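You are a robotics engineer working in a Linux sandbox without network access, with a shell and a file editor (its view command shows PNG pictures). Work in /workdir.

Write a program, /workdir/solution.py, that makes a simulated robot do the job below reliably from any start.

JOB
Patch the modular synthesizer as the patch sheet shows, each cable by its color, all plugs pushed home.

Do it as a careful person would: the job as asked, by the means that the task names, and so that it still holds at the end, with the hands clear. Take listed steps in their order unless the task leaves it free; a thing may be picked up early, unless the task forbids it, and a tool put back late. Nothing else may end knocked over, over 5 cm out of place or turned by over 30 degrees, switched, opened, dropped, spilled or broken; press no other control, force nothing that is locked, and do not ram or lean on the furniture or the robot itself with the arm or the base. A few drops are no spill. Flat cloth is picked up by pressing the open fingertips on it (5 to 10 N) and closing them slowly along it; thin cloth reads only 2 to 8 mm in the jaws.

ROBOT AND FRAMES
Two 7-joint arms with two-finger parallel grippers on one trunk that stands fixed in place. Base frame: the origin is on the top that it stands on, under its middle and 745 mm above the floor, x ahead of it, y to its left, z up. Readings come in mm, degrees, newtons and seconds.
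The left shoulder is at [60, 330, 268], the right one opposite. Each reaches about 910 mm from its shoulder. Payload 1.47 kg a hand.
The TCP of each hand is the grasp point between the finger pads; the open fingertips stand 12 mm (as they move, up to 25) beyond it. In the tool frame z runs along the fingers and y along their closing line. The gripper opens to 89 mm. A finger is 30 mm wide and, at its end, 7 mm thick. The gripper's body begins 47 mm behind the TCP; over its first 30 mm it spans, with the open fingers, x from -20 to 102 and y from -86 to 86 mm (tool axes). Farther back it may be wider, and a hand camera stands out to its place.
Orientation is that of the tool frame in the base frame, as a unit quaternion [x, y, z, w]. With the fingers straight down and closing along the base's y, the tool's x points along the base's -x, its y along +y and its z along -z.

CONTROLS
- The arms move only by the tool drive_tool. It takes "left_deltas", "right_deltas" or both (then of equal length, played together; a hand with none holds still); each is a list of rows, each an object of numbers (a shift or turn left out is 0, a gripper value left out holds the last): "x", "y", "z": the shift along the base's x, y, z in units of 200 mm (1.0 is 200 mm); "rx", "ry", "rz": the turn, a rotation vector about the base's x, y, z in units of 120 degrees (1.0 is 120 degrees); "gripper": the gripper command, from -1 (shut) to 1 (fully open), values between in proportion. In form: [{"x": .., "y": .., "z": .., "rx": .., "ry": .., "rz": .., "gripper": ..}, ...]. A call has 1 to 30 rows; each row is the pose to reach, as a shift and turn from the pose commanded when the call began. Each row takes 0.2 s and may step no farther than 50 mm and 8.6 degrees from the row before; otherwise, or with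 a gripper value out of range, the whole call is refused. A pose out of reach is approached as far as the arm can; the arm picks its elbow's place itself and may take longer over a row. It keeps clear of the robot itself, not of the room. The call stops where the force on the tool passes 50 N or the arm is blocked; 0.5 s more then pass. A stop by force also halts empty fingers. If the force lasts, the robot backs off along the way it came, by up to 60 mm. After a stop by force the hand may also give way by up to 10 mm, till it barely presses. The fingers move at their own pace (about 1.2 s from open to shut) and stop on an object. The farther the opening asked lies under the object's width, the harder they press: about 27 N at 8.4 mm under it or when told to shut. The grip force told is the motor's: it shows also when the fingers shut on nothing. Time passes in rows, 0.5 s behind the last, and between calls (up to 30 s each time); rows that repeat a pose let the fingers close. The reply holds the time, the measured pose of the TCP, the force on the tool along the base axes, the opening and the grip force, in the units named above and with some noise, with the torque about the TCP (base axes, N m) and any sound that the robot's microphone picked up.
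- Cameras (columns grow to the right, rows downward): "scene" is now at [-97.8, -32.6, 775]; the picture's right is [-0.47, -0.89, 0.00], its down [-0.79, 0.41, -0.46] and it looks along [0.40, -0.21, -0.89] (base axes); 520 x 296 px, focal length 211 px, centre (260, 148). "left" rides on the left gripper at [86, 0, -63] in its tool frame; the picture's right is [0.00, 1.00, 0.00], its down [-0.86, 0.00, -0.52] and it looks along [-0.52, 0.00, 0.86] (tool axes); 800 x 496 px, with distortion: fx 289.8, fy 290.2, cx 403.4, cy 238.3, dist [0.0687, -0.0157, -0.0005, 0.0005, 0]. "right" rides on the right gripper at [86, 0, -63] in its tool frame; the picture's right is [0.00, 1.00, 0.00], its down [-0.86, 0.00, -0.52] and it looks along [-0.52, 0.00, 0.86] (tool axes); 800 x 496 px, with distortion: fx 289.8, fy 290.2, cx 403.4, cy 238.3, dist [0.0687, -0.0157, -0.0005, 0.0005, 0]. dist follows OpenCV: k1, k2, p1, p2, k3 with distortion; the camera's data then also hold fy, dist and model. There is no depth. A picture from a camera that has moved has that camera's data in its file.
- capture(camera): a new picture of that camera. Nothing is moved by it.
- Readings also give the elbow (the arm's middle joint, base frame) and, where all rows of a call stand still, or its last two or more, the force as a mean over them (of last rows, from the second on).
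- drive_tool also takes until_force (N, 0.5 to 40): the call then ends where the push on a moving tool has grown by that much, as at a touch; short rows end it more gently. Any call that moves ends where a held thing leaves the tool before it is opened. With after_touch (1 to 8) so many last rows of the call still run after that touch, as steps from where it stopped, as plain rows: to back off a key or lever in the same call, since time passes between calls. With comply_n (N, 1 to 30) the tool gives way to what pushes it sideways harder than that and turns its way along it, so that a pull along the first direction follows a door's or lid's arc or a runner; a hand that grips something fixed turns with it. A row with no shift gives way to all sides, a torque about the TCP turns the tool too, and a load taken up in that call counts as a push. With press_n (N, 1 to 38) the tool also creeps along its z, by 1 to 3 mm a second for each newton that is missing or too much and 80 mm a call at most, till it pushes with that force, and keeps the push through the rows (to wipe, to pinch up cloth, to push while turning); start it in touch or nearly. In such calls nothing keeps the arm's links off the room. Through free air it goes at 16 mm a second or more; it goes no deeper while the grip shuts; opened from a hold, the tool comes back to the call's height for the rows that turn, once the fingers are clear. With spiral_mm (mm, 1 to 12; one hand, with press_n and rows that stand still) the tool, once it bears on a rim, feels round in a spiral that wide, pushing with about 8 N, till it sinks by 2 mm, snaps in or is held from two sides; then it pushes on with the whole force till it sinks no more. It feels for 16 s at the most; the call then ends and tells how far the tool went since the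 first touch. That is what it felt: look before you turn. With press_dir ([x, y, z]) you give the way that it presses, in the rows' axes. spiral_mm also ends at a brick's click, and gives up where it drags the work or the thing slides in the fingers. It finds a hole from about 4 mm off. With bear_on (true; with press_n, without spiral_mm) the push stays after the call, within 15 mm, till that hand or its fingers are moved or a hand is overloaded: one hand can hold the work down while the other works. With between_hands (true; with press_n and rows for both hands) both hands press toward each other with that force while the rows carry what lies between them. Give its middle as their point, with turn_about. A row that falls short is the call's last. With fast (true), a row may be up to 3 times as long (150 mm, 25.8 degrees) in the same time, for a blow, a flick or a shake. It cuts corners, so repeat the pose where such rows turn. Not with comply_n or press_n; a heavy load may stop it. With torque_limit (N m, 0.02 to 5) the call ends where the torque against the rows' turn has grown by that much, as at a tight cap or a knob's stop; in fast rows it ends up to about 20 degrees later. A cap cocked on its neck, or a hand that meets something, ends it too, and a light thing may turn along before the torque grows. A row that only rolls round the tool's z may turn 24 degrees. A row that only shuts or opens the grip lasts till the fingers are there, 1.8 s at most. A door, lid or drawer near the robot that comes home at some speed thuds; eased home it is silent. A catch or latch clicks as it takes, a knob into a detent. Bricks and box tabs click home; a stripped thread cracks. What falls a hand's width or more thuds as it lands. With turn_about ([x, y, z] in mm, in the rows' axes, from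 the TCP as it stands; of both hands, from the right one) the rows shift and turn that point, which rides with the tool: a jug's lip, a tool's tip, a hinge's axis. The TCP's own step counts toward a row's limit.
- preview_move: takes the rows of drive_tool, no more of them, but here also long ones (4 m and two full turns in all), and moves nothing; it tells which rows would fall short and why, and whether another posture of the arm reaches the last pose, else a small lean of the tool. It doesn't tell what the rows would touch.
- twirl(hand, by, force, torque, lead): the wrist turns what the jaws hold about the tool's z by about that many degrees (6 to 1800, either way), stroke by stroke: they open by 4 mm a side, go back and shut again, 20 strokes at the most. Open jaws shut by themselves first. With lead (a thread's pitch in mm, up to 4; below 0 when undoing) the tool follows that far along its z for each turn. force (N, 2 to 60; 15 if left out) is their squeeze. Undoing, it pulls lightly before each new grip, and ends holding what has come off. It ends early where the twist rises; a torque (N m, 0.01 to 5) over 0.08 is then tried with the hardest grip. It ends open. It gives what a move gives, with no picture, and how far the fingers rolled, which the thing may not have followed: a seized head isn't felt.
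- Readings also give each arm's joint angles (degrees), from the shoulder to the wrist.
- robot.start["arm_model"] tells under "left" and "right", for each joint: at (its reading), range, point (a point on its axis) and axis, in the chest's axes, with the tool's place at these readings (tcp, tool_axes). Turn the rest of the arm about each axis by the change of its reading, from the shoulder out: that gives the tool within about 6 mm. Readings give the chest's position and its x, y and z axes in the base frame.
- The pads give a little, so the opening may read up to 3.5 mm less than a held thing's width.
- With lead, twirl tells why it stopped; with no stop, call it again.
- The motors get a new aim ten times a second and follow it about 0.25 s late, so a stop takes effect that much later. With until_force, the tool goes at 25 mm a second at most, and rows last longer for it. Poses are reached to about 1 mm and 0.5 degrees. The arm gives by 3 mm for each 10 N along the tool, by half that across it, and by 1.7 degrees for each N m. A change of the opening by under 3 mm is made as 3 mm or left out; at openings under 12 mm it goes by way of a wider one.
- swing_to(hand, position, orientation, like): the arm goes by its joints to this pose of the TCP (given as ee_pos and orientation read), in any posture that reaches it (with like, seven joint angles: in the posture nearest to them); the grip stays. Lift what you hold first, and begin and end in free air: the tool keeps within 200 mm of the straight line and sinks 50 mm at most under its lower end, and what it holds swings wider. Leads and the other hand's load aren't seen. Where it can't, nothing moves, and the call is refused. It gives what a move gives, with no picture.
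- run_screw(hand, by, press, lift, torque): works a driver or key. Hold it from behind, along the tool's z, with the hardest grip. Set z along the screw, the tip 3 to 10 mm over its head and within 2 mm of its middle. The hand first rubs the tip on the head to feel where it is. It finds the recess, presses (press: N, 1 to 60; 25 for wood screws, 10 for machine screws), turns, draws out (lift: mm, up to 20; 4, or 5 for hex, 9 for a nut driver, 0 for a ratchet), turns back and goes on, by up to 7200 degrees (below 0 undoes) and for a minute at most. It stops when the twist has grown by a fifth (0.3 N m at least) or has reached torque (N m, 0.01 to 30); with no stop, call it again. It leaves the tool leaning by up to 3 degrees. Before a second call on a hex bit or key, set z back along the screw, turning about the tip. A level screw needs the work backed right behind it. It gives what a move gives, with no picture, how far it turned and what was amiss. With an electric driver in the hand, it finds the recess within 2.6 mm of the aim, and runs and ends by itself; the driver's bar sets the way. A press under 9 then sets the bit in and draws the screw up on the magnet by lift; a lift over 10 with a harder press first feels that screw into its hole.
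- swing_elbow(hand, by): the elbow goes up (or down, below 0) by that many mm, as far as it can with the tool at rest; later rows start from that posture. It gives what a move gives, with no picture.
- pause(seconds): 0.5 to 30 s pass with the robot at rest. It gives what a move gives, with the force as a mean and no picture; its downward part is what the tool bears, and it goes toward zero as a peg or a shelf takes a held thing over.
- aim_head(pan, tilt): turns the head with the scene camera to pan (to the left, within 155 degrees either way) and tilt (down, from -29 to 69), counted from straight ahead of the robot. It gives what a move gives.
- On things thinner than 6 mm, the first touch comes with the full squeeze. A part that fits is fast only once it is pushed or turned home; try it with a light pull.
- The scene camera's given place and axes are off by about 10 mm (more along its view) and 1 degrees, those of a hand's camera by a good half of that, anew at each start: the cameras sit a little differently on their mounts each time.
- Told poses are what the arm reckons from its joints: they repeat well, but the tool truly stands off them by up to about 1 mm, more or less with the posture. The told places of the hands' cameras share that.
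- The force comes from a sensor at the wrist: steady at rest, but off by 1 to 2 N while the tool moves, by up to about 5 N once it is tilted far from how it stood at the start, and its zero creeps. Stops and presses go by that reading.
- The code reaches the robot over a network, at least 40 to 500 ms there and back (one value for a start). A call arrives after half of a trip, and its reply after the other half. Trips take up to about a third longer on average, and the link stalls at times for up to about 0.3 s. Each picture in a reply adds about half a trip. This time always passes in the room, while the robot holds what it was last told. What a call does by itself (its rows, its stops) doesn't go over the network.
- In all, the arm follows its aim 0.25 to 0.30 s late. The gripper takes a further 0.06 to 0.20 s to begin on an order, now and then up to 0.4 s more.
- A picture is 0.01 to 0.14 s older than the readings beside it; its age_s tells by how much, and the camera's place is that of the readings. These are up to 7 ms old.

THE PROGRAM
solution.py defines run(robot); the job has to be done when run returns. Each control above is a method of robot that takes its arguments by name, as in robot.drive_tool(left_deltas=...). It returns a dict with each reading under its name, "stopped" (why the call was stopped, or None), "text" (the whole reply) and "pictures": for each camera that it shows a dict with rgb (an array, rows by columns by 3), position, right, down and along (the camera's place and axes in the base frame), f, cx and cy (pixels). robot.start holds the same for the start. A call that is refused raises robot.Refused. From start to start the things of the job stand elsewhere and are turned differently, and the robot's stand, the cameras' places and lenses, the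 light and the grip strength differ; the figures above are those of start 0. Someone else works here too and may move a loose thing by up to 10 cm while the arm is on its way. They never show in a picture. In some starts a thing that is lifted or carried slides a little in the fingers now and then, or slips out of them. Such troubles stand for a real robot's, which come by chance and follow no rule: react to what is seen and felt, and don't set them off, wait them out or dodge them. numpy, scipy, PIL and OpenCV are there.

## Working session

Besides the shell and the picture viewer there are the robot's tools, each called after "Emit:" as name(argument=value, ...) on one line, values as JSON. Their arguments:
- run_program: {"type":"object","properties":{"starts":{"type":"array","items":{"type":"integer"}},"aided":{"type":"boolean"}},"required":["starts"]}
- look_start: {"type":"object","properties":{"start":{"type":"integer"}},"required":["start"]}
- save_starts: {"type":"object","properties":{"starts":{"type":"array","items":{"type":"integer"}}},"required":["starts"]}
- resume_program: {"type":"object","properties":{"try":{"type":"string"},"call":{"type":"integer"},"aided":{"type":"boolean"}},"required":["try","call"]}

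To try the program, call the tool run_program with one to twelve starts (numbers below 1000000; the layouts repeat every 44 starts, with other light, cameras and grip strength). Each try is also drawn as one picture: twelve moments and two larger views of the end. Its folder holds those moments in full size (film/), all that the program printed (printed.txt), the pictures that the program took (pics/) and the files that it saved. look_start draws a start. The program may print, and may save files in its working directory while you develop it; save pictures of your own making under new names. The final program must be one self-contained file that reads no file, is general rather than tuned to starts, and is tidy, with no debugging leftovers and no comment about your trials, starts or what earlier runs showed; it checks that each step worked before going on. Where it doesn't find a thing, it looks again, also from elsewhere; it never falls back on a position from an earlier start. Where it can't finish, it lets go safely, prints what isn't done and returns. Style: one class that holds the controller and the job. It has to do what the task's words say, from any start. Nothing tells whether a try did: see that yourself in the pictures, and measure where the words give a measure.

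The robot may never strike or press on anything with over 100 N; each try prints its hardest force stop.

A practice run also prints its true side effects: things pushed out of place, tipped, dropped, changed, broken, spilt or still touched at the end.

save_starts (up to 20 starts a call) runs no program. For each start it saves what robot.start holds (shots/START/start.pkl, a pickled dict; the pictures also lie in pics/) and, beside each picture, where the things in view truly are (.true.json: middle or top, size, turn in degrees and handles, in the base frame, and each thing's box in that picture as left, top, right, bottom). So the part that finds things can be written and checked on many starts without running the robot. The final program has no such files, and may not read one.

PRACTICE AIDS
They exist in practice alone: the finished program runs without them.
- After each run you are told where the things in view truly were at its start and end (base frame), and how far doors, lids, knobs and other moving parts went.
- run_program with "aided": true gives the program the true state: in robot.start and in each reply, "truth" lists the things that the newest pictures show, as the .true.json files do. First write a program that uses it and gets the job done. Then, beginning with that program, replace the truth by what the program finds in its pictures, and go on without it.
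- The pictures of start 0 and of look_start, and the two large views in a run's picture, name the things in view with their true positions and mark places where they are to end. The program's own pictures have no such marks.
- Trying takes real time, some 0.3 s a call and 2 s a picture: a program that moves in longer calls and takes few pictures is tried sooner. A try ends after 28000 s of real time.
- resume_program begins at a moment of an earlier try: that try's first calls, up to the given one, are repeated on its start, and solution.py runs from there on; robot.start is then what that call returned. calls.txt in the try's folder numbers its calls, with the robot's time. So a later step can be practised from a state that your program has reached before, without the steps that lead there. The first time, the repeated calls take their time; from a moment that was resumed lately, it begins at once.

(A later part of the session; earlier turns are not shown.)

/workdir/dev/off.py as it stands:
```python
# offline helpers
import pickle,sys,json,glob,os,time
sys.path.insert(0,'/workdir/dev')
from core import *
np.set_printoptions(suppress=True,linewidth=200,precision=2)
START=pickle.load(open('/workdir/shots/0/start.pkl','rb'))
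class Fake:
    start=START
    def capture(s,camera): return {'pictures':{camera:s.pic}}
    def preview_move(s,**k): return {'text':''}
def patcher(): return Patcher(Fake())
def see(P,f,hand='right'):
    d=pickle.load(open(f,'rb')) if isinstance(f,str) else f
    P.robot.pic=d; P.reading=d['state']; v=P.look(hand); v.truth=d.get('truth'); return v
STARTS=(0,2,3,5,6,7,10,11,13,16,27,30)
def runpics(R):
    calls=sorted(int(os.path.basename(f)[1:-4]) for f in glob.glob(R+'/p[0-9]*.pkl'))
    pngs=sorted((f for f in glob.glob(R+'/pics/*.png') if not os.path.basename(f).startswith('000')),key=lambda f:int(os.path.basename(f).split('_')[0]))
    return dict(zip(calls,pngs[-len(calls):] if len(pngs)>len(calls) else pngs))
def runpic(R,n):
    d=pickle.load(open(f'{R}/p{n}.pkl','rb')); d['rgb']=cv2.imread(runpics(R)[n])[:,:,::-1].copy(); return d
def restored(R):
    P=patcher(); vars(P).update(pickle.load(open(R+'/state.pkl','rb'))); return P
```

```bash
cd /workdir && sed -n 860,1400p dev/core.py
```

```text
        for margin, yaw in product((5, 2, -2), self.panel.yaw + np.array([0, 15, -15, 30, -30, 45, -45])):
            pose = pose_at(yaw)
            if yaw not in clear and self.wound(pose) is not None and all(
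                    self.is_clear(drawn_back(pose, way), margin, PANEL_Z, others)
                    for way in {0, lead / 2, lead}):
                clear.append(yaw)
        return pose_at(clear[self.balks[jack] % len(clear)] if clear else self.panel.yaw)

    # ---- handling

    def take(self, plug, grasp):
        """Look at the plug from close by, lower the fingertips round it and shut them."""
        self.missed.append(plug.front)
        self.grip(PLUG_OPENING + 13)
        self.travel(raised(self.grasp_pose(plug, grasp), 35))
        view = self.look()
        seen, reversal = (fit_plug([view], plug.colour, front, axis, [6, 6, 0.03, 10, 0.1]) for front, axis
                          in ((plug.front, plug.axis), (plug.front - 30 * plug.axis, -plug.axis)))
        if seen.quality < max(0.7, reversal.quality + 0.06):
            raise RuntimeError(f"the {plug.colour} plug isn't as it seemed")
        if self.grasp_pose(seen, grasp) is None and np.linalg.norm(seen.front - plug.front) < 2:
            seen = plug
        pose = self.grasp_pose(seen, grasp)
        if pose is None:
            raise RuntimeError(f"the {plug.colour} plug has moved out of reach")
        seen = swung(seen, grasp.skew)
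        self.grip(PLUG_OPENING + abs(grasp.skew) / 3)
        self.move(raised(pose, 22), raised(pose, 11))
        if self.feel(raised(pose, -4), 3.0, stride=1.5):
            surplus = self.pose()[2] - pad_reach(pose[4]) - underside(seen)
            if self.pose()[2] - pose[2] > 3.5:
                raise RuntimeError(f"something lies beside the {plug.colour} plug")
            if abs(surplus) < 2.5:
                seen.front[2] += surplus
            self.nudge(0.7 * UP)
        self.grip(0)
        pose = self.pose()
        front, axis = (np.array([seen.front - pose[:3], seen.axis]) @ tool_axes(pose)) * [1, 0, 1]
        self.held = SimpleNamespace(colour=plug.colour, front=front, axis=unit(axis))
        self.check_hold()
        self.move(raised(pose, 30), stride=10)
        self.check_hold()
        self.missed.pop()

    def check_hold(self):
        if not 8 < self.reading["right_opening"] < 11.5:
            raise RuntimeError(f"the {self.held.colour} plug isn't in the fingers")

    def see_held(self, view):
        """Note where the view shows the plug to be in the fingers, if it shows that well."""
        pose = self.pose()
        axes = tool_axes(pose)
        plug = fit_plug([view], self.held.colour, pose[:3] + axes @ self.held.front,
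                        axes @ self.held.axis, [5, 2, 0.3, 1, 0.5], upward=axes[:, 0])
        if plug.quality > 0.35:
            self.held.front = (plug.front - pose[:3]) @ axes * [1, 0, 1]
        return plug

    def hang_point(self, pose):
        """Where the tip of the cable's other plug hangs while the hand has that pose."""
        axes = tool_axes(pose)
        leaving = -axes @ self.held.axis
        drop = CABLE + PIN + BARREL + BOOT - 10 - 0.32 * np.degrees(np.arcsin(leaving[2]))
        side = -np.sign(self.held.axis[0]) * turn(pose[3])[:, 0]
        return pose[:3] + axes @ boot_end(self.held) + 30 * side - drop * UP

    def lay_out(self, other_end, station):
        """Lift the cable till it hangs free and lay its other plug down at the station."""
        here = self.pose()
        top = make_pose([max(other_end[0], 230), other_end[1], HANG_Z], here[3], 0)
        self.move(make_pose([*here[:2], TRAVEL_Z], *here[3:5]), top, tolerance=40, until_force=7)
        self.check_hold()
        over, near, *poses = self.laying_poses(station, self.hang_point(make_pose([0, 0, 0], self.panel.yaw, 0)))
        self.move(over, stride=25, tolerance=40)
        self.unwind()
        self.check_hold()
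        self.note_laid(station)
        self.move(near, stride=12, tolerance=15)
        self.move(*poses, stride=14, tolerance=15)
        self.check_hold()

    def note_laid(self, station):
        self.last_seen[self.held.colour] = in_plane(self.panel, self.lying(station).front).imag
        self.poor_stations.append(station.tip)

    def carry(self, jack, other_jack):
        """Bring the cable's second plug to its jack, leaving the slack away from the other jacks."""
        here = self.pose()
        ends = JACKS[[jack, other_jack]]
        between = 1j * ends.imag.mean()
        in_front = ends.real.min() < 0
        near = on_plane(self.panel, ends[1])[:2]
        pull = (near - here[:2]) * max(1 - 190 / np.linalg.norm(near - here[:2]), 0)
        x, y, _ = on_plane(self.panel, between + (0 if in_front else 80))
        turning = [max(x, self.shoulder[0] + 205), y, 250]
        self.move(make_pose([*here[:2], max(here[2], 125)], *here[3:5]),
                  make_pose([*(here[:2] + pull), TRAVEL_Z], *here[3:5]),
                  make_pose(turning, here[3], 0), until_force=7, tolerance=15)
        if in_front:
            slack = ((between - 70, 215, 30), (1j * ends[0].imag - 70, 165, 30))
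        else:
            slack = ((between + 130, 190, 10), (ends[0] + 85, 165, 18))
        self.move(make_pose(turning, self.panel.yaw, 0),
                  *(make_pose([*on_plane(self.panel, spot)[:2], z], self.panel.yaw, tilt) for spot, z, tilt in slack),
                  stride=20, tolerance=15)
        self.check_hold()

    def let_go(self):
        self.grip(PLUG_OPENING)
        self.held = None
        pose = self.pose()
        self.move(pose + [*(-25 * tool_axes(pose)[:, 2] + 30 * UP), 0, 0, 0], stride=15, tolerance=10)

    def put_down(self):
        """Lower the held plug till it or the fingers touch something, and let go of it."""
        for _ in range(4):
            pose = self.pose()
            if self.feel(raised(pose, max(-150, pad_reach(pose[4]) - pose[2])), 3.0, stride=5):
                self.nudge(UP)
                break
        self.let_go()

    def aim(self, view, jack):
        """Where the view shows the jack to be, going by its neighbours if it is covered."""
        frame = plane(on_plane(self.panel, JACKS[jack]), self.panel.yaw)
        marks = find_rings(view, frame, lattice(62, 112, 0.25)) + JACKS[jack]
        offsets = [(abs(spot - JACKS[jack]), mark - spot) for spot in JACKS for mark in marks
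                   if abs(mark - spot) < 6]
        if not offsets:
            return frame.origin
        weights = [1 / (distance + 8) ** 2 for distance, _ in offsets]
        return on_plane(frame, np.average([offset for _, offset in offsets], weights=weights))

    def cover(self, views, point):
        """The spots round the jack on which all views show a cable."""
        spots = lattice(14, 14, 1.0)
        points = on_plane(plane(point, self.panel.yaw), spots, 2.0)
        shown = np.fmin.reduce([sample(view, vividness(view), points) for view in views])
        return spots[(shown > 0.5) & (abs(spots) < 14)]

    def rake(self, point, yaw, spots, attempt):
        """Sweep a cable that lies on the spots away from the jack with the pin."""
        way = np.sqrt(-np.sum((spots - spots.mean()) ** 2) + 1e-6)
        way *= (np.sign((spots.mean() / way).real) or 1) / abs(way) * (-1) ** (attempt // 2)
        frame = plane(point, self.panel.yaw)
        start = self.upright_pose(on_plane(frame, spots.mean() - 9 * way, PIN), yaw)
        self.move(raised(start, 16), raised(start, 6), stride=10)
        self.feel(raised(start, -3), 2.5, stride=1.5)
        end = self.upright_pose(on_plane(frame, 32 * way.real + 15j * way.imag), yaw)
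        end[2] = self.pose()[2] + 1.2
        self.nudge(1.2 * UP)
        self.feel(end, 4.0)
        self.move(raised(self.pose(), 22), stride=10)

    def sight_jack(self, jack):
        """Bring the held plug over the jack and clear that; give the pose that would seat the plug."""
        for sweep in range(5):
            point = on_plane(self.panel, JACKS[jack])
            yaw = self.clear_pose(jack, lambda yaw: self.upright_pose(point + UNSEATED * UP, yaw))[3]
            aside = np.copysign(20, self.pose()[1] - point[1]) * turn(yaw)[:, 1]
            views = []
            for shift, tilt in ((aside + 55 * UP, 18), (24 * UP, 30)):
                pose = self.upright_pose(point + PIN * UP + shift, yaw)
                self.move(make_pose(pose[:3], yaw, tilt), stride=15, tolerance=8)
                views.append(self.look())
            self.check_hold()
            if self.track_panel(views[0]):
                self.move(raised(self.pose(), 40))
                continue
            self.see_held(views[1])
            point = self.aim(views[1], jack)
            spots = self.cover(views, point)
            if (abs(spots) < 5.5).sum() <= 6 or sweep == 4:
                return self.upright_pose(point, yaw)
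            self.rake(point, yaw, spots, sweep)
        raise RuntimeError("the synthesizer doesn't stay in place")

    def set_pin(self, jack, seated, offset):
        """Lower the pin that far off the jack, feel round for it if need be; tell whether it is in."""
        def deep_enough():
            return -4 < self.pose()[2] - seated[2] < PIN - 4.5

        seated = drawn_back(seated, offset)
        self.move(raised(seated, PIN + 10), raised(seated, PIN + 4), stride=10)
        touched = self.feel(raised(seated, -4), 6.0, stride=1.2)
        self.note_snap(jack)
        if not touched or deep_enough():
            return touched and deep_enough()
        self.drive([{}] * 3, press_n=9, press_dir=[0, 0, -1], spiral_mm=4.5)
        self.note_snap(jack)
        if not deep_enough():
            return False
        pose, aside = self.pose(), turn(seated[3])[:, 1]
        forces = []
        for shift in (2.0, -2.0, 0.0):
            self.drive(self.rows([pose + [*(shift * aside), 0, 0, 0]]))
            forces.append(self.force() @ aside)
        return forces[1] - forces[0] > 2.5

    def plug_in(self, jack):
        """Set the held plug's pin into the jack, as far as it goes with a light push.

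        The camera hardly sees the plug lean toward it or away, so the search goes that way.
        """
        for offset in (0, -4, 4, 0):
            is_in = self.set_pin(jack, self.sight_jack(jack), offset)
            self.check_hold()
            if is_in:
                self.plugged[jack] = self.held.colour
                self.grip(PLUG_OPENING)
                self.held = None
                return
            self.move(raised(self.pose(), 25), stride=10)
        self.balks[jack] += 1
        raise RuntimeError(f"the pin doesn't find {JACK_NAMES[jack]}")

    def note_snap(self, jack):
        if "snap" in str(self.reading.get("heard")):
            self.snapped.add(jack)

    def pinch(self, jack, height):
        """Shut the fingertips, at that height, on the plug in the jack; give their opening."""
        def pose_at(yaw):
            pose = make_pose(on_plane(self.panel, JACKS[jack], height), yaw, 28)
            pose[:3] -= PAD_END * tool_axes(pose)[:, 2]
            return pose

        lead = 0 if np.linalg.norm(pose_at(self.pose()[3])[:3] - self.pose()[:3]) < 45 else 22
        pose = self.clear_pose(jack, pose_at, lead)
        self.balks[jack] += 1
        if lead:
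            self.grip(PLUG_OPENING + 5)
            self.travel(raised(drawn_back(pose, lead), 45))
            self.move(drawn_back(pose, lead), stride=10, until_force=6)
        self.move(pose, stride=6, until_force=6)
        self.balks[jack] -= 1
        self.grip(0)
        if self.reading["right_opening"] < 2:
            self.note_empty(jack)
            raise RuntimeError(f"there is no plug in {JACK_NAMES[jack]}")
        return self.reading["right_opening"]

    def push_home(self, jack):
        """Shut the fingers on the plug's boot and push till it has snapped in and goes no farther."""
        boot = BARREL + 5 + (0 if jack in self.snapped else UNSEATED)
        if self.pinch(jack, boot) > 8.6:
            self.grip(PLUG_OPENING)
            self.pinch(jack, boot + 5)
        self.vain_pushes[jack] += 1
        lowest, sliding, enough = self.pose()[2] - 22, 0.0, FIRM_PUSH
        for _ in range(22):
            stopped = self.nudge([*(0.12 * self.force()[:2]), -2.0])["stopped"]
            sliding = max(sliding, self.force()[2])
            if jack not in self.snapped:
                self.note_snap(jack)
                enough = min(sliding + 10, FIRM_PUSH) if jack in self.snapped else FIRM_PUSH
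            if self.force()[2] > enough or stopped or self.pose()[2] < lowest:
                break
        self.nudge([*(0.12 * self.force()[:2]), 0.25 * self.force()[2]])
        self.let_go()
        if not self.is_seated(jack):
            raise RuntimeError(f"the plug in {JACK_NAMES[jack]} isn't home")
        self.home.add(jack)
        self.vain_pushes[jack] = 0

    def is_seated(self, jack):
        """See from the side whether the barrel is down on the panel; if it is hidden, go by ear.

        A cable may hide the barrel's foot, so a plug that snapped and was pushed again may seem higher.
        """
        point = on_plane(self.panel, JACKS[jack])
        allowed = 3.5 if jack in self.snapped and self.vain_pushes[jack] > 1 else 1.2
        gaps = []
        for aside in (0, 28, -28):
            self.move(make_pose(on_plane(self.panel, JACKS[jack] + 25 + 1j * aside, 95), self.panel.yaw, 35))
            plug = fit_plug([self.look()], self.plugged[jack], point + 2 * UP, -UP, [5, 2, 0.3, 1, 1],
                            upward=self.panel.axes[:, 0])
            if plug.quality > 0.75:
                gaps.append(plug.front[2] - point[2])
                if gaps[-1] < allowed:
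                    return True
        if gaps and min(gaps) > 4:
            self.snapped.discard(jack)
        return not gaps and jack in self.snapped

    def draw_out(self, jack):
        """Take the plug out of the jack again."""
        self.pinch(jack, 16)
        pose = self.pose()
        front = on_plane(self.panel, JACKS[jack], 0 if jack in self.snapped else UNSEATED) - pose[:3]
        front, axis = (np.array([front, -UP]) @ tool_axes(pose)) * [1, 0, 1]
        self.held = SimpleNamespace(colour=self.plugged[jack], front=front, axis=unit(axis))
        self.check_hold()
        self.move(raised(pose, 30), stride=4, tolerance=8)
        self.check_hold()
        self.note_empty(jack)

    # ---- the job

    def find_station(self, colour, jacks, views=None):
        station = self.plan_station(views or self.overview(), colour, jacks)
        if station.tip is None:
            raise RuntimeError(f"there is no room for the {colour} cable")
        return station

    def first_end(self, colour, views):
        """Take either plug, lay the other one out, and set the first into its jack."""
        station = self.find_station(colour, self.patch[colour], views)
        for plugs in self.find_plugs(colour, 6):
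            choice = self.choose(plugs, PATCHING_GRASPS) or self.choose(plugs, CARRYING_GRASPS)
            if choice:
                break
        else:
            raise RuntimeError(f"no {colour} plug can be taken")
        plug, grasp = choice
        self.take(plug, grasp)
        self.lay_out(next((other.front for other in plugs if other is not plug), plug.front), station)
        if grasp in PATCHING_GRASPS:
            self.plug_in(station.jack)
            self.let_go()
        else:
            self.put_down()

    def second_end(self, colour, jack, first_jack):
        """Patch the cable's loose plug; if it lies badly, lay it out anew."""
        plugs = next(filter(None, self.find_plugs(colour, 2)), [])
        if first_jack not in self.plugged:
            return
        if choice := self.choose(plugs, PATCHING_GRASPS):
            self.take(*choice)
            self.poor_stations = []
            self.carry(jack, first_jack)
            self.plug_in(jack)
            self.push_home(jack)
        elif not self.move_aside(colour, plugs, first_jack):
            station = self.find_station(colour, self.patch[colour])
            self.draw_out(first_jack)
            self.lay_out(plugs[0].front if plugs else self.pose(), station)
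            self.plug_in(station.jack)
            self.let_go()

    def move_aside(self, colour, plugs, jack):
        """Carry the loose plug of a cable that is in the jack to a station; tell whether it went."""
        station = self.find_station(colour, [jack])
        goals = {grasp: self.grasp_pose(self.lying(station), grasp) for grasp in CARRYING_GRASPS}
        choice = self.choose(plugs, [grasp for grasp, goal in goals.items() if goal is not None])
        if choice:
            self.take(*choice)
            self.note_laid(station)
            self.travel(raised(goals[choice[1]], 25), until_force=7)
            self.put_down()
        return bool(choice)

    def advance(self, colour, views):
        """Take the next step with the cable; views of the board as it is now may be given."""
        first, second = sorted(self.patch[colour],
                               key=lambda jack: (jack not in self.plugged, jack not in self.home))
        if first not in self.plugged:
            self.first_end(colour, views)
        elif second not in self.plugged:
            self.second_end(colour, second, first)
        else:
            if self.vain_pushes[second] >= 2:
                self.vain_pushes[second] = 0
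                self.draw_out(second)
                self.plug_in(second)
            self.push_home(second)

    def patch_one(self, colours):
        """Patch one of the cables and take it off the list: the first, unless it lacks room."""
        views = self.overview()
        colour = min(colours[:2], key=lambda colour: 20 * colours.index(colour)
                     + self.plan_station(views, colour, self.patch[colour]).cost)
        colours.remove(colour)
        for step in range(10):
            if not self.is_done(colour):
                self.attempt(self.advance, colour, None if step else views)

    def attempt(self, step, *arguments):
        """Take the step; if it goes wrong, say so and free the hand. Tell whether it went well."""
        try:
            step(*arguments)
            return True
        except (RuntimeError, self.robot.Refused) as trouble:
            print(f"Setback: {trouble}.")
        for remedy in (self.release, self.rise):
            try:
                remedy()
            except (RuntimeError, self.robot.Refused) as trouble:
                print(f"Setback: {trouble}.")
        return False

    def release(self):
        held, self.held = self.held, None
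        if held is not None and 3 < self.reading["right_opening"] < 11.5:
            self.put_down()
        self.grip(PLUG_OPENING)

    def rise(self):
        pose = self.pose()
        self.move(make_pose([*pose[:2], max(pose[2], TRAVEL_Z)], *pose[3:5]), tolerance=50)

    def is_done(self, colour):
        return self.home.issuperset(self.patch[colour])

    def run(self):
        if not all(any(self.attempt(step) for _ in range(3)) for step in (self.read_sheet, self.calibrate)):
            print("Not done: no cable is patched.")
            return
        # From the panel's middle outward, and front jacks before plugs stand behind them.
        order = sorted(self.patch, key=lambda colour: abs(JACKS[self.patch[colour]].imag).max()
                       + 2.5 * JACKS[self.patch[colour]].real.min())
        for _ in range(2):
            colours = [colour for colour in order if not self.is_done(colour)]
            for _ in range(len(colours) + 2):
                if colours:
                    self.attempt(self.patch_one, colours)
            self.attempt(self.overview)
            if all(map(self.is_done, order)):
                print("All cables are patched and pushed home.")
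                return
        for colour in order:
            for jack in set(self.patch[colour]) - self.home:
                print(f"Not done: the {colour} cable isn't home in {JACK_NAMES[jack]}.")


def run(robot):
    Patcher(robot).run()
```

```bash
cd /workdir && cat dev/t10.py; echo ------; cat dev/t7.py; echo ------; cat dev/log.py; echo -----; cat tmp/edlib.py; echo ----; cat dev/s.sh dev/l.sh; ls runs | tail -20; nproc
```

```text
from off import *
from scipy.ndimage import gaussian_filter1d as gf
H=pickle.load(open('/workdir/tmp/held.pkl','rb')); P=patcher()
def pin_ends(views,colour,front,axis):
    """How far along the axis the barrel's rim and the pin's tip seem to lie."""
    along=np.arange(-8,26,0.1)
    aside=unit(np.cross(axis,views[-1].place-front))
    points=front+along[:,None,None]*axis+np.array([-0.6,0,0.6])[:,None]*aside
    strips=[np.nan_to_num(sample(views[-1],view.rgb/view.white.astype(np.float32),points)).mean(1) for view in views]
    chroma=np.min([np.ptp(strip,axis=1)/(strip.max(1)+8) for strip in strips],0)
    fall=-gf(chroma,5,order=1)
    rim=along[np.argmax(fall*(along<9))]
    edges=[np.linalg.norm(gf(np.log(strip+15),4,axis=0,order=1),axis=1)*10 for strip in strips]
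    edges=[e*(gf((np.ptp(strip,axis=1)/(strip.max(1)+8)>0.55)*1.,8)<0.05) for e,strip in zip(edges,strips)]
    window=(along>rim+10.8)&(along<rim+16.5)
    tips=[(along[np.argmax(e*window)]-rim,(e*window).max()) for e in edges]
    tot=np.sum(np.square(edges),0)*window
    return rim,fall.max()*10,tips,along[tot.argmax()]-rim,np.sqrt(tot.max())
rows=[]
for h in H:
    if h['truth'][2]>90: continue
    P.mount['right']=h['mount']; P.white['right']=h['white']; vs=[see(P,d) for d in h['ds']]
    r=pin_ends(vs,h['colour'],h['front'],h['axis'])
    tl=h['truth'][2]-{'30':0,'40':10,'48':18,'dr':0}[h['g']]
    rows.append((h['g'],tl,r[3],f"{h['R'][-11:]}#{h['n']} {h['colour'][:3]} rim {r[0]:.1f} {r[1]:.2f} "+' '.join(f'{a:.1f}/{b:.2f}' for a,b in r[2])))
rows.sort()
import itertools
for (g,tl),grp in itertools.groupby(rows,key=lambda r:r[:2]):
    grp=list(grp); print(g,tl,' '.join(f'{r[2]:.1f}' for r in grp))
    if g=='30':
      for r in grp:
        if abs(r[2]-(12.7+0.16*tl))>0.45: print('      ',r[3])
------
# collect in-hand pictures with truth -> tmp/held.pkl
from t4 import *
import ast
out=[]
for R in sorted(glob.glob('/workdir/runs/01[5-9]_*')+glob.glob('/workdir/runs/02*')):
    if not os.path.exists(R+'/log.txt'): continue
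    try: P,L=setup(R)
    except Exception: continue
    L=L.split('\n'); M=runpics(R); pics=[]
    for i,l in enumerate(L):
        m=re.match(r'   #(\d+) PIC',l)
        if m: pics.append(int(m[1]))
        if l.startswith('> take'): g=l[l.rfind('(')+1:][:2]
        if l.startswith('> draw_out'): g='dr'
        if l.startswith('  held'): held=[vec(x) for x in re.findall(r'=\[(.*?)\]',l)]
        if l.startswith('< see_held') and L[i+1].startswith('  truth'):
            fr=vec(re.search(r'front=\[(.*?)\]',l)[1]); ax=vec(re.search(r'axis=\[(.*?)\]',l)[1]); c=re.search(r'colour=(\w+)',l)[1]
            T=[t for t in ast.literal_eval(L[i+1][8:]) if np.linalg.norm(np.array(t[0])-fr)<25]
            if not T: continue
            ds=[]
            for n in pics[-2:]:
                d=pickle.load(open(f'{R}/p{n}.pkl','rb')); d['rgb']=cv2.imread(M[n])[:,:,::-1].copy(); ds.append(d)
            out.append(dict(R=R[-11:].strip('/'),n=pics[-1],g=g,colour=c,front=fr,axis=unit(ax),truth=T[0],ds=ds,mount=P.mount['right'],white=P.white['right']))
pickle.dump(out,open('/workdir/tmp/held.pkl','wb')); print(len(out))
------


import pickle as _pk, traceback as _tb, time as _time
np.set_printoptions(suppress=True, linewidth=220, precision=1)
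_LOG = open('log.txt', 'w')
def _log(*a): print(*a, file=_LOG, flush=True)
def _short(v):
    if isinstance(v, SimpleNamespace):
        return '{' + ' '.join(f'{k}={_short(x)}' for k, x in vars(v).items() if k in ('colour', 'front', 'axis', 'quality', 'views', 'change', 'origin', 'yaw', 'tip', 'way', 'floor', 'jack', 'cost')) + '}'
    if isinstance(v, np.ndarray): return str(np.round(v, 3).tolist()) if v.shape == (3,) and abs(np.linalg.norm(v) - 1) < 1e-3 else str(v)
    if isinstance(v, (list, tuple)): return '(' + ', '.join(map(_short, v)) + ')'
    if isinstance(v, complex): return f'{v:.1f}'
    if isinstance(v, float): return f'{v:.2f}'
    return str(v)
class _Robot:
    def __init__(s, r): s.r = r; s.Refused = r.Refused; s.start = r.start; s.n = 0; s.pics = 0; s.last = r.start; s.truth = None
    def __getattr__(s, name):
        def call(**k):
            rep = getattr(s.r, name)(**k); s.n += 1
            if name == 'capture':
                s.pics += 1; s.truth = rep.get('truth')
                _log(f'   #{s.n} PIC {s.pics} {k["camera"]}')
                _pk.dump(dict({a: b for a, b in rep['pictures'][k['camera']].items() if a != 'rgb'}, truth=s.truth, state={a: b for a, b in s.last.items() if a not in ('pictures', 'arm_model', 'truth')}), open(f'p{s.n}.pkl', 'wb'))
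            elif name == 'preview_move':
                if 'short' in rep['text']: _log(f'   #{s.n} preview', rep['text'][29:130])
            else:
                s.last = rep
                if rep['time_s'] > _TMAX: raise KeyboardInterrupt('time')
                h = 'left' if 'left_deltas' in k else 'right'
                e = Rotation.from_matrix(Rotation.from_quat(rep[h + '_orientation']).as_matrix() * [1, -1, -1]).as_euler('ZYX', degrees=True)
                _log(f'   #{s.n} t{rep["time_s"]:.0f} {h[0]}{len(k.get(h+"_deltas",[]))}', np.array(rep[h + '_ee_pos']), e, 'F', np.array(rep[h + '_contact_force']), 'o', rep[h + '_opening'], 'q', np.round(rep[h + '_joint angles']).astype(int).tolist(), {a: b for a, b in k.items() if 'deltas' not in a} or '', (rep['stopped'] or '').replace('stopped in row', 'STOP').replace('(right hand): ', '')[:110], rep.get('heard') or '')
            return rep
        return call
def _traced(name):
    f = getattr(Patcher, name)
    def g(s, *a, **k):
        if name in _ENTER: _log('>', name, _short([x for x in a if not hasattr(x, 'rgb') and not (isinstance(x, list) and x and hasattr(x[0], 'rgb')) and not (isinstance(x, np.ndarray) and x.dtype == complex)]))
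        r = f(s, *a, **k)
        if name == 'track_panel':
            if r: _log('!! panel moved', _short(s.panel))
            return r
        if r is not None or name not in _ENTER: _log('<', name, '' if name == 'overview' else (len(r), int((abs(r) < 7).sum())) if name == 'cover' else _short(r))
        if name == 'calibrate': _log('  panel', _short(s.panel), 'mount', np.round(s.mount['right'], 2).tolist(), 'white', s.white['right'].round(2).tolist())
        if name == 'overview': _log('  seen', {c: int(y) for c, y in s.last_seen.items()})
        if name == 'take': _log('  held', _short(s.held))
        if name in ('pick_out', 'see_held', 'is_seated') and s.robot.truth:
            c = a[1] if name == 'pick_out' else s.held.colour if s.held else s.plugged.get(a[0])
            _log('  truth', [(t['centre'], t['yaw'], t['tilt']) for t in s.robot.truth if t['name'] == f'{c} synth plug'])
        return r
    setattr(Patcher, name, g)
_ENTER = ('advance', 'set_pin', 'take', 'lay_out', 'carry', 'plug_in', 'release', 'push_home', 'rake', 'draw_out', 'put_down', 'take_cable', 'note_empty', 'move_aside')
for _n in _ENTER + ('calibrate', 'overview', 'pick_out', 'plan_station', 'see_held', 'aim', 'is_seated', 'cover', 'track_panel'):
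    if hasattr(Patcher, _n): _traced(_n)
_fp = fit_plug
def fit_plug(views, colour, front, axis, sigma, **k):
    r = _fp(views, colour, front, axis, sigma, **k)
    if len(views) == 1 and sigma[-1] != 0.5: _log('  fit', _short(r))
    return r
def print(*a, _p=print, **k):
    _p(*a, **k)
    if 'file' not in k: _p('!!', *a, file=_LOG, flush=True)
    _N[0] += 'file' not in k and 'Setback' in str(a)
    if 'file' not in k and _N[0] > _MAX: raise KeyboardInterrupt('too many setbacks')
_N = [0]; _MAX = 4; _TMAX = 1400
def run(robot):
    p = Patcher(_Robot(robot))
    try: p.run()
    except KeyboardInterrupt as e: _log('ABORT', e)
    except Exception:
        _log(_tb.format_exc()); raise
    finally:
        _pk.dump({k: v for k, v in vars(p).items() if k in ('mount', 'white', 'panel', 'sheet', 'patch', 'plugged')}, open('state.pkl', 'wb'))
-----
import re
s=open('/workdir/dev/core.py').read()
def rep(a,b,n=1):
    global s
    assert s.count(a)>=1,a
    s=s.replace(a,b,n)
def func(name,new,indent='    '):
    global s
    m=re.search(r'^%s(@staticmethod\n%s)?def %s\(.*?(?=^%s(def |# ----|@static)|^def |^class |\Z)'%(indent,indent,name,indent),s,re.S|re.M)
    assert m,name
    tail='\n\n' if indent else '\n\n\n'
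    if indent and s[m.end():].startswith('def '): tail='\n\n\n'
    s=s[:m.start()]+(new.strip('\n')+tail if new else '')+s[m.end():]

----
#!/bin/bash
# s.sh run [from] : steps only, with call number and time
awk -v a=${2:-0} -v b=${3:-99999} '/^   #/{n=substr($1,2)+0; if($2 ~ /^t[0-9]/) t=$2; if(n>=a&&n<=b&&$0 ~ /snap|pop|thud|crack/) print "  ",n,t,"HEARD",$NF; next} n>=a&&n<=b&&!/^  (truth|seen|held|panel|fit)|^< (aim|see_held|overview|calib)|^> (lay_out|carry|release|set_pin)|^< set_pin True/{print n,t,$0}' /workdir/runs/$1/log.txt | sed -e 's/  */ /g' -e 's/\[ /[/g' -e 's/ change=\[[^]]*\]//g' -e 's/colour=//g' -e 's/\(quality=0\.[0-9][0-9]\)[0-9]*/\1/g' -e 's/views=//g' -e 's/quality=/q/g' -e 's/front=//g' -e 's/axis=//g' -e '/cover (0, 0)/d' -e 's/^\(.*> take\) ({.*}, /\1 /' | cut -c1-${W:-170}
#!/bin/bash
# l.sh run from to  : calls with numbers in range, with trace lines
awk -v a=$2 -v b=$3 '/^   #/{n=substr($1,2)+0} n>=a&&n<=b' /workdir/runs/$1/log.txt | sed -e 's/  */ /g' -e 's/\[ /[/g' -e 's/ change=\[[^]]*\]//g' | { if [ -z "$Q" ]; then sed -e 's/ q \[[^]]*\]//'; else cat; fi; } | cut -c1-${W:-200}
008_start6
008_start7
009_start0
010_start0
011_start0
012_start0
013_start0
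014_start0
015_start0
015_start2
015_start3
015_start5
016_start0
016_start2
016_start3
016_start5
017_start12
017_start14
017_start8
017_start9
2
```

```bash
cd /workdir/dev && time python3 t7.py && time python3 t10.py | cut -c1-200
```

```text
141
30 0 12.0 12.2 12.2
       017_start8#560 gre rim 2.2 0.29 12.0/0.96 12.0/0.15
       017_start14#610 pin rim 2.3 0.21 12.2/0.17 12.1/0.22
       017_start8#551 gre rim 1.5 0.29 12.2/0.61 12.1/0.25
30 1 11.2 11.7 12.0 12.1 12.1 12.1 12.1 12.1 12.2 12.2 12.2 12.2 12.2 12.2 12.2 12.3 12.3 12.3 12.3 12.3 12.3 12.3 12.3 12.3 12.3 12.4 12.4 12.4 12.4 12.4 12.4 12.4 12.4 12.5 12.5 12.5 12.5 12.5 12.5 
       016_start2#80 blu rim 1.9 0.40 11.1/0.40 12.5/0.34
       016_start0#277 yel rim 3.2 0.26 11.8/0.87 11.6/1.37
       016_start2#246 yel rim 2.1 0.29 12.1/0.53 11.4/0.30
       015_start5#50 blu rim 1.7 0.37 12.2/0.54 12.1/0.48
       017_start12#50 blu rim 2.1 0.37 12.1/0.61 12.1/0.36
       017_start14#273 red rim 2.1 0.29 12.0/0.33 12.3/0.25
       017_start8#372 yel rim 1.9 0.29 12.1/0.57 11.3/0.19
       017_start12#492 pin rim 2.4 0.20 12.3/0.25 12.1/0.54
       015_start2#50 blu rim 1.4 0.38 12.2/0.86 12.2/0.72
       015_start2#59 blu rim 2.0 0.40 12.2/0.68 12.2/0.51
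       015_start3#92 blu rim 2.0 0.32 12.3/0.74 12.2/0.59
       017_start12#276 yel rim 2.2 0.37 12.1/0.72 12.2/0.84
       017_start12#413 gre rim 1.8 0.19 12.3/0.67 11.9/0.12
       017_start12#84 blu rim 2.0 0.37 12.1/0.52 12.2/0.52
       016_start5#50 blu rim 1.9 0.38 12.2/0.59 12.2/0.61
       016_start2#50 blu rim 2.0 0.38 12.3/0.87 12.3/0.66
       016_start5#494 pin rim 1.6 0.22 12.3/0.42 14.1/0.32
       015_start2#89 blu rim 1.7 0.41 11.5/0.40 12.4/0.37
       016_start3#50 blu rim 1.7 0.31 12.3/0.73 12.3/0.65
       016_start3#532 yel rim 1.3 0.31 12.4/0.51 12.1/0.46
       017_start12#166 red rim 1.7 0.32 12.3/0.56 12.3/0.23
       017_start8#234 red rim 2.1 0.35 10.9/0.16 12.3/0.80
       017_start8#50 blu rim 2.3 0.35 12.3/0.91 12.3/0.80
       016_start0#80 blu rim 2.2 0.38 12.3/0.98 12.3/0.96
       016_start5#250 yel rim 1.8 0.33 12.3/0.96 12.3/0.77
       015_start3#62 blu rim 1.6 0.30 12.4/0.69 12.4/0.59
       016_start5#80 blu rim 2.0 0.37 12.4/0.74 12.4/0.76
       017_start14#239 red rim 2.0 0.33 14.1/0.39 12.5/0.37
       017_start14#356 yel rim 2.4 0.33 12.4/0.57 12.4/0.53
       017_start9#184 red rim 1.8 0.30 12.3/0.89 12.5/0.64
       015_start0#50 blu rim 2.1 0.35 12.5/0.75 12.4/0.73
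       016_start2#456 pin rim 2.1 0.22 12.4/0.15 12.4/0.47
       017_start9#261 yel rim 2.1 0.37 12.5/0.76 12.2/0.69
       015_start0#258 gre rim 2.1 0.25 13.6/0.36 16.3/0.35
       016_start5#177 red rim 1.9 0.32 13.7/0.69 11.9/0.20
       016_start2#147 red rim 1.5 0.36 15.6/0.35 14.6/0.36
       016_start0#203 red rim 1.9 0.32 16.2/0.73 15.1/0.18
       017_start14#481 gre rim 2.0 0.27 12.7/0.31 16.5/0.57
30 2 11.7 11.8 12.1 12.2 12.4 12.7 12.7 12.8 13.0 13.1
       015_start5#270 gre rim 1.7 0.23 11.7/0.11 -9.7/0.00
       017_start8#338 yel rim 2.6 0.30 13.2/0.85 11.8/0.86
       017_start12#526 pin rim 2.3 0.21 12.1/0.92 12.2/0.15
       017_start9#50 blu rim 2.0 0.33 12.2/1.00 12.3/0.73
       017_start12#200 red rim 1.9 0.33 12.4/0.86 12.1/0.53
30 3 12.5 12.7 12.7 12.8 12.8 12.8 12.9 12.9 13.4
       017_start8#647 pin rim 2.3 0.20 11.7/0.16 12.5/0.45
       015_start3#299 gre rim 1.6 0.30 13.2/0.10 12.6/0.16
       017_start9#154 red rim 1.8 0.32 12.7/0.59 12.6/0.55
30 4 11.0 13.4
       015_start5#279 gre rim 1.8 0.24 11.0/0.11 -9.8/0.00
30 5 12.8 13.0 13.2 13.2 13.4 13.6 15.5
       017_start9#84 blu rim 2.1 0.34 12.9/0.39 12.8/0.71
       015_start5#288 gre rim 1.9 0.27 13.0/0.26 -9.9/0.00
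       016_start5#348 gre rim 1.8 0.32 13.2/0.19 15.5/0.35
30 6 13.1 13.5
       015_start5#80 blu rim 2.1 0.34 13.1/0.80 13.0/0.88
30 7 13.3
       017_start9#367 gre rim 2.0 0.30 13.5/0.28 13.2/0.62
30 8 14.1
30 13 14.8
30 18 15.5
30 48 16.0
       017_start9#378 gre rim 1.1 0.12 15.9/0.75 16.5/0.59
40 0 13.2
40 1 12.4 12.9 13.0 13.0 13.1 13.2 13.2 13.2 13.2 13.4 13.5
40 2 13.0 13.5
48 0 13.3 13.8 14.0
48 3 14.3
dr 0 12.4
dr 1 11.2 11.6 11.9 12.4 13.0
dr 2 11.3 11.8 12.1 12.2 12.7 12.7 12.8 13.3 13.7
dr 3 11.0 11.9 12.7
dr 4 11.1
real	0m5.417s
user	0m4.609s
sys	0m0.678s

real	0m1.577s
user	0m1.563s
sys	0m0.185s
```

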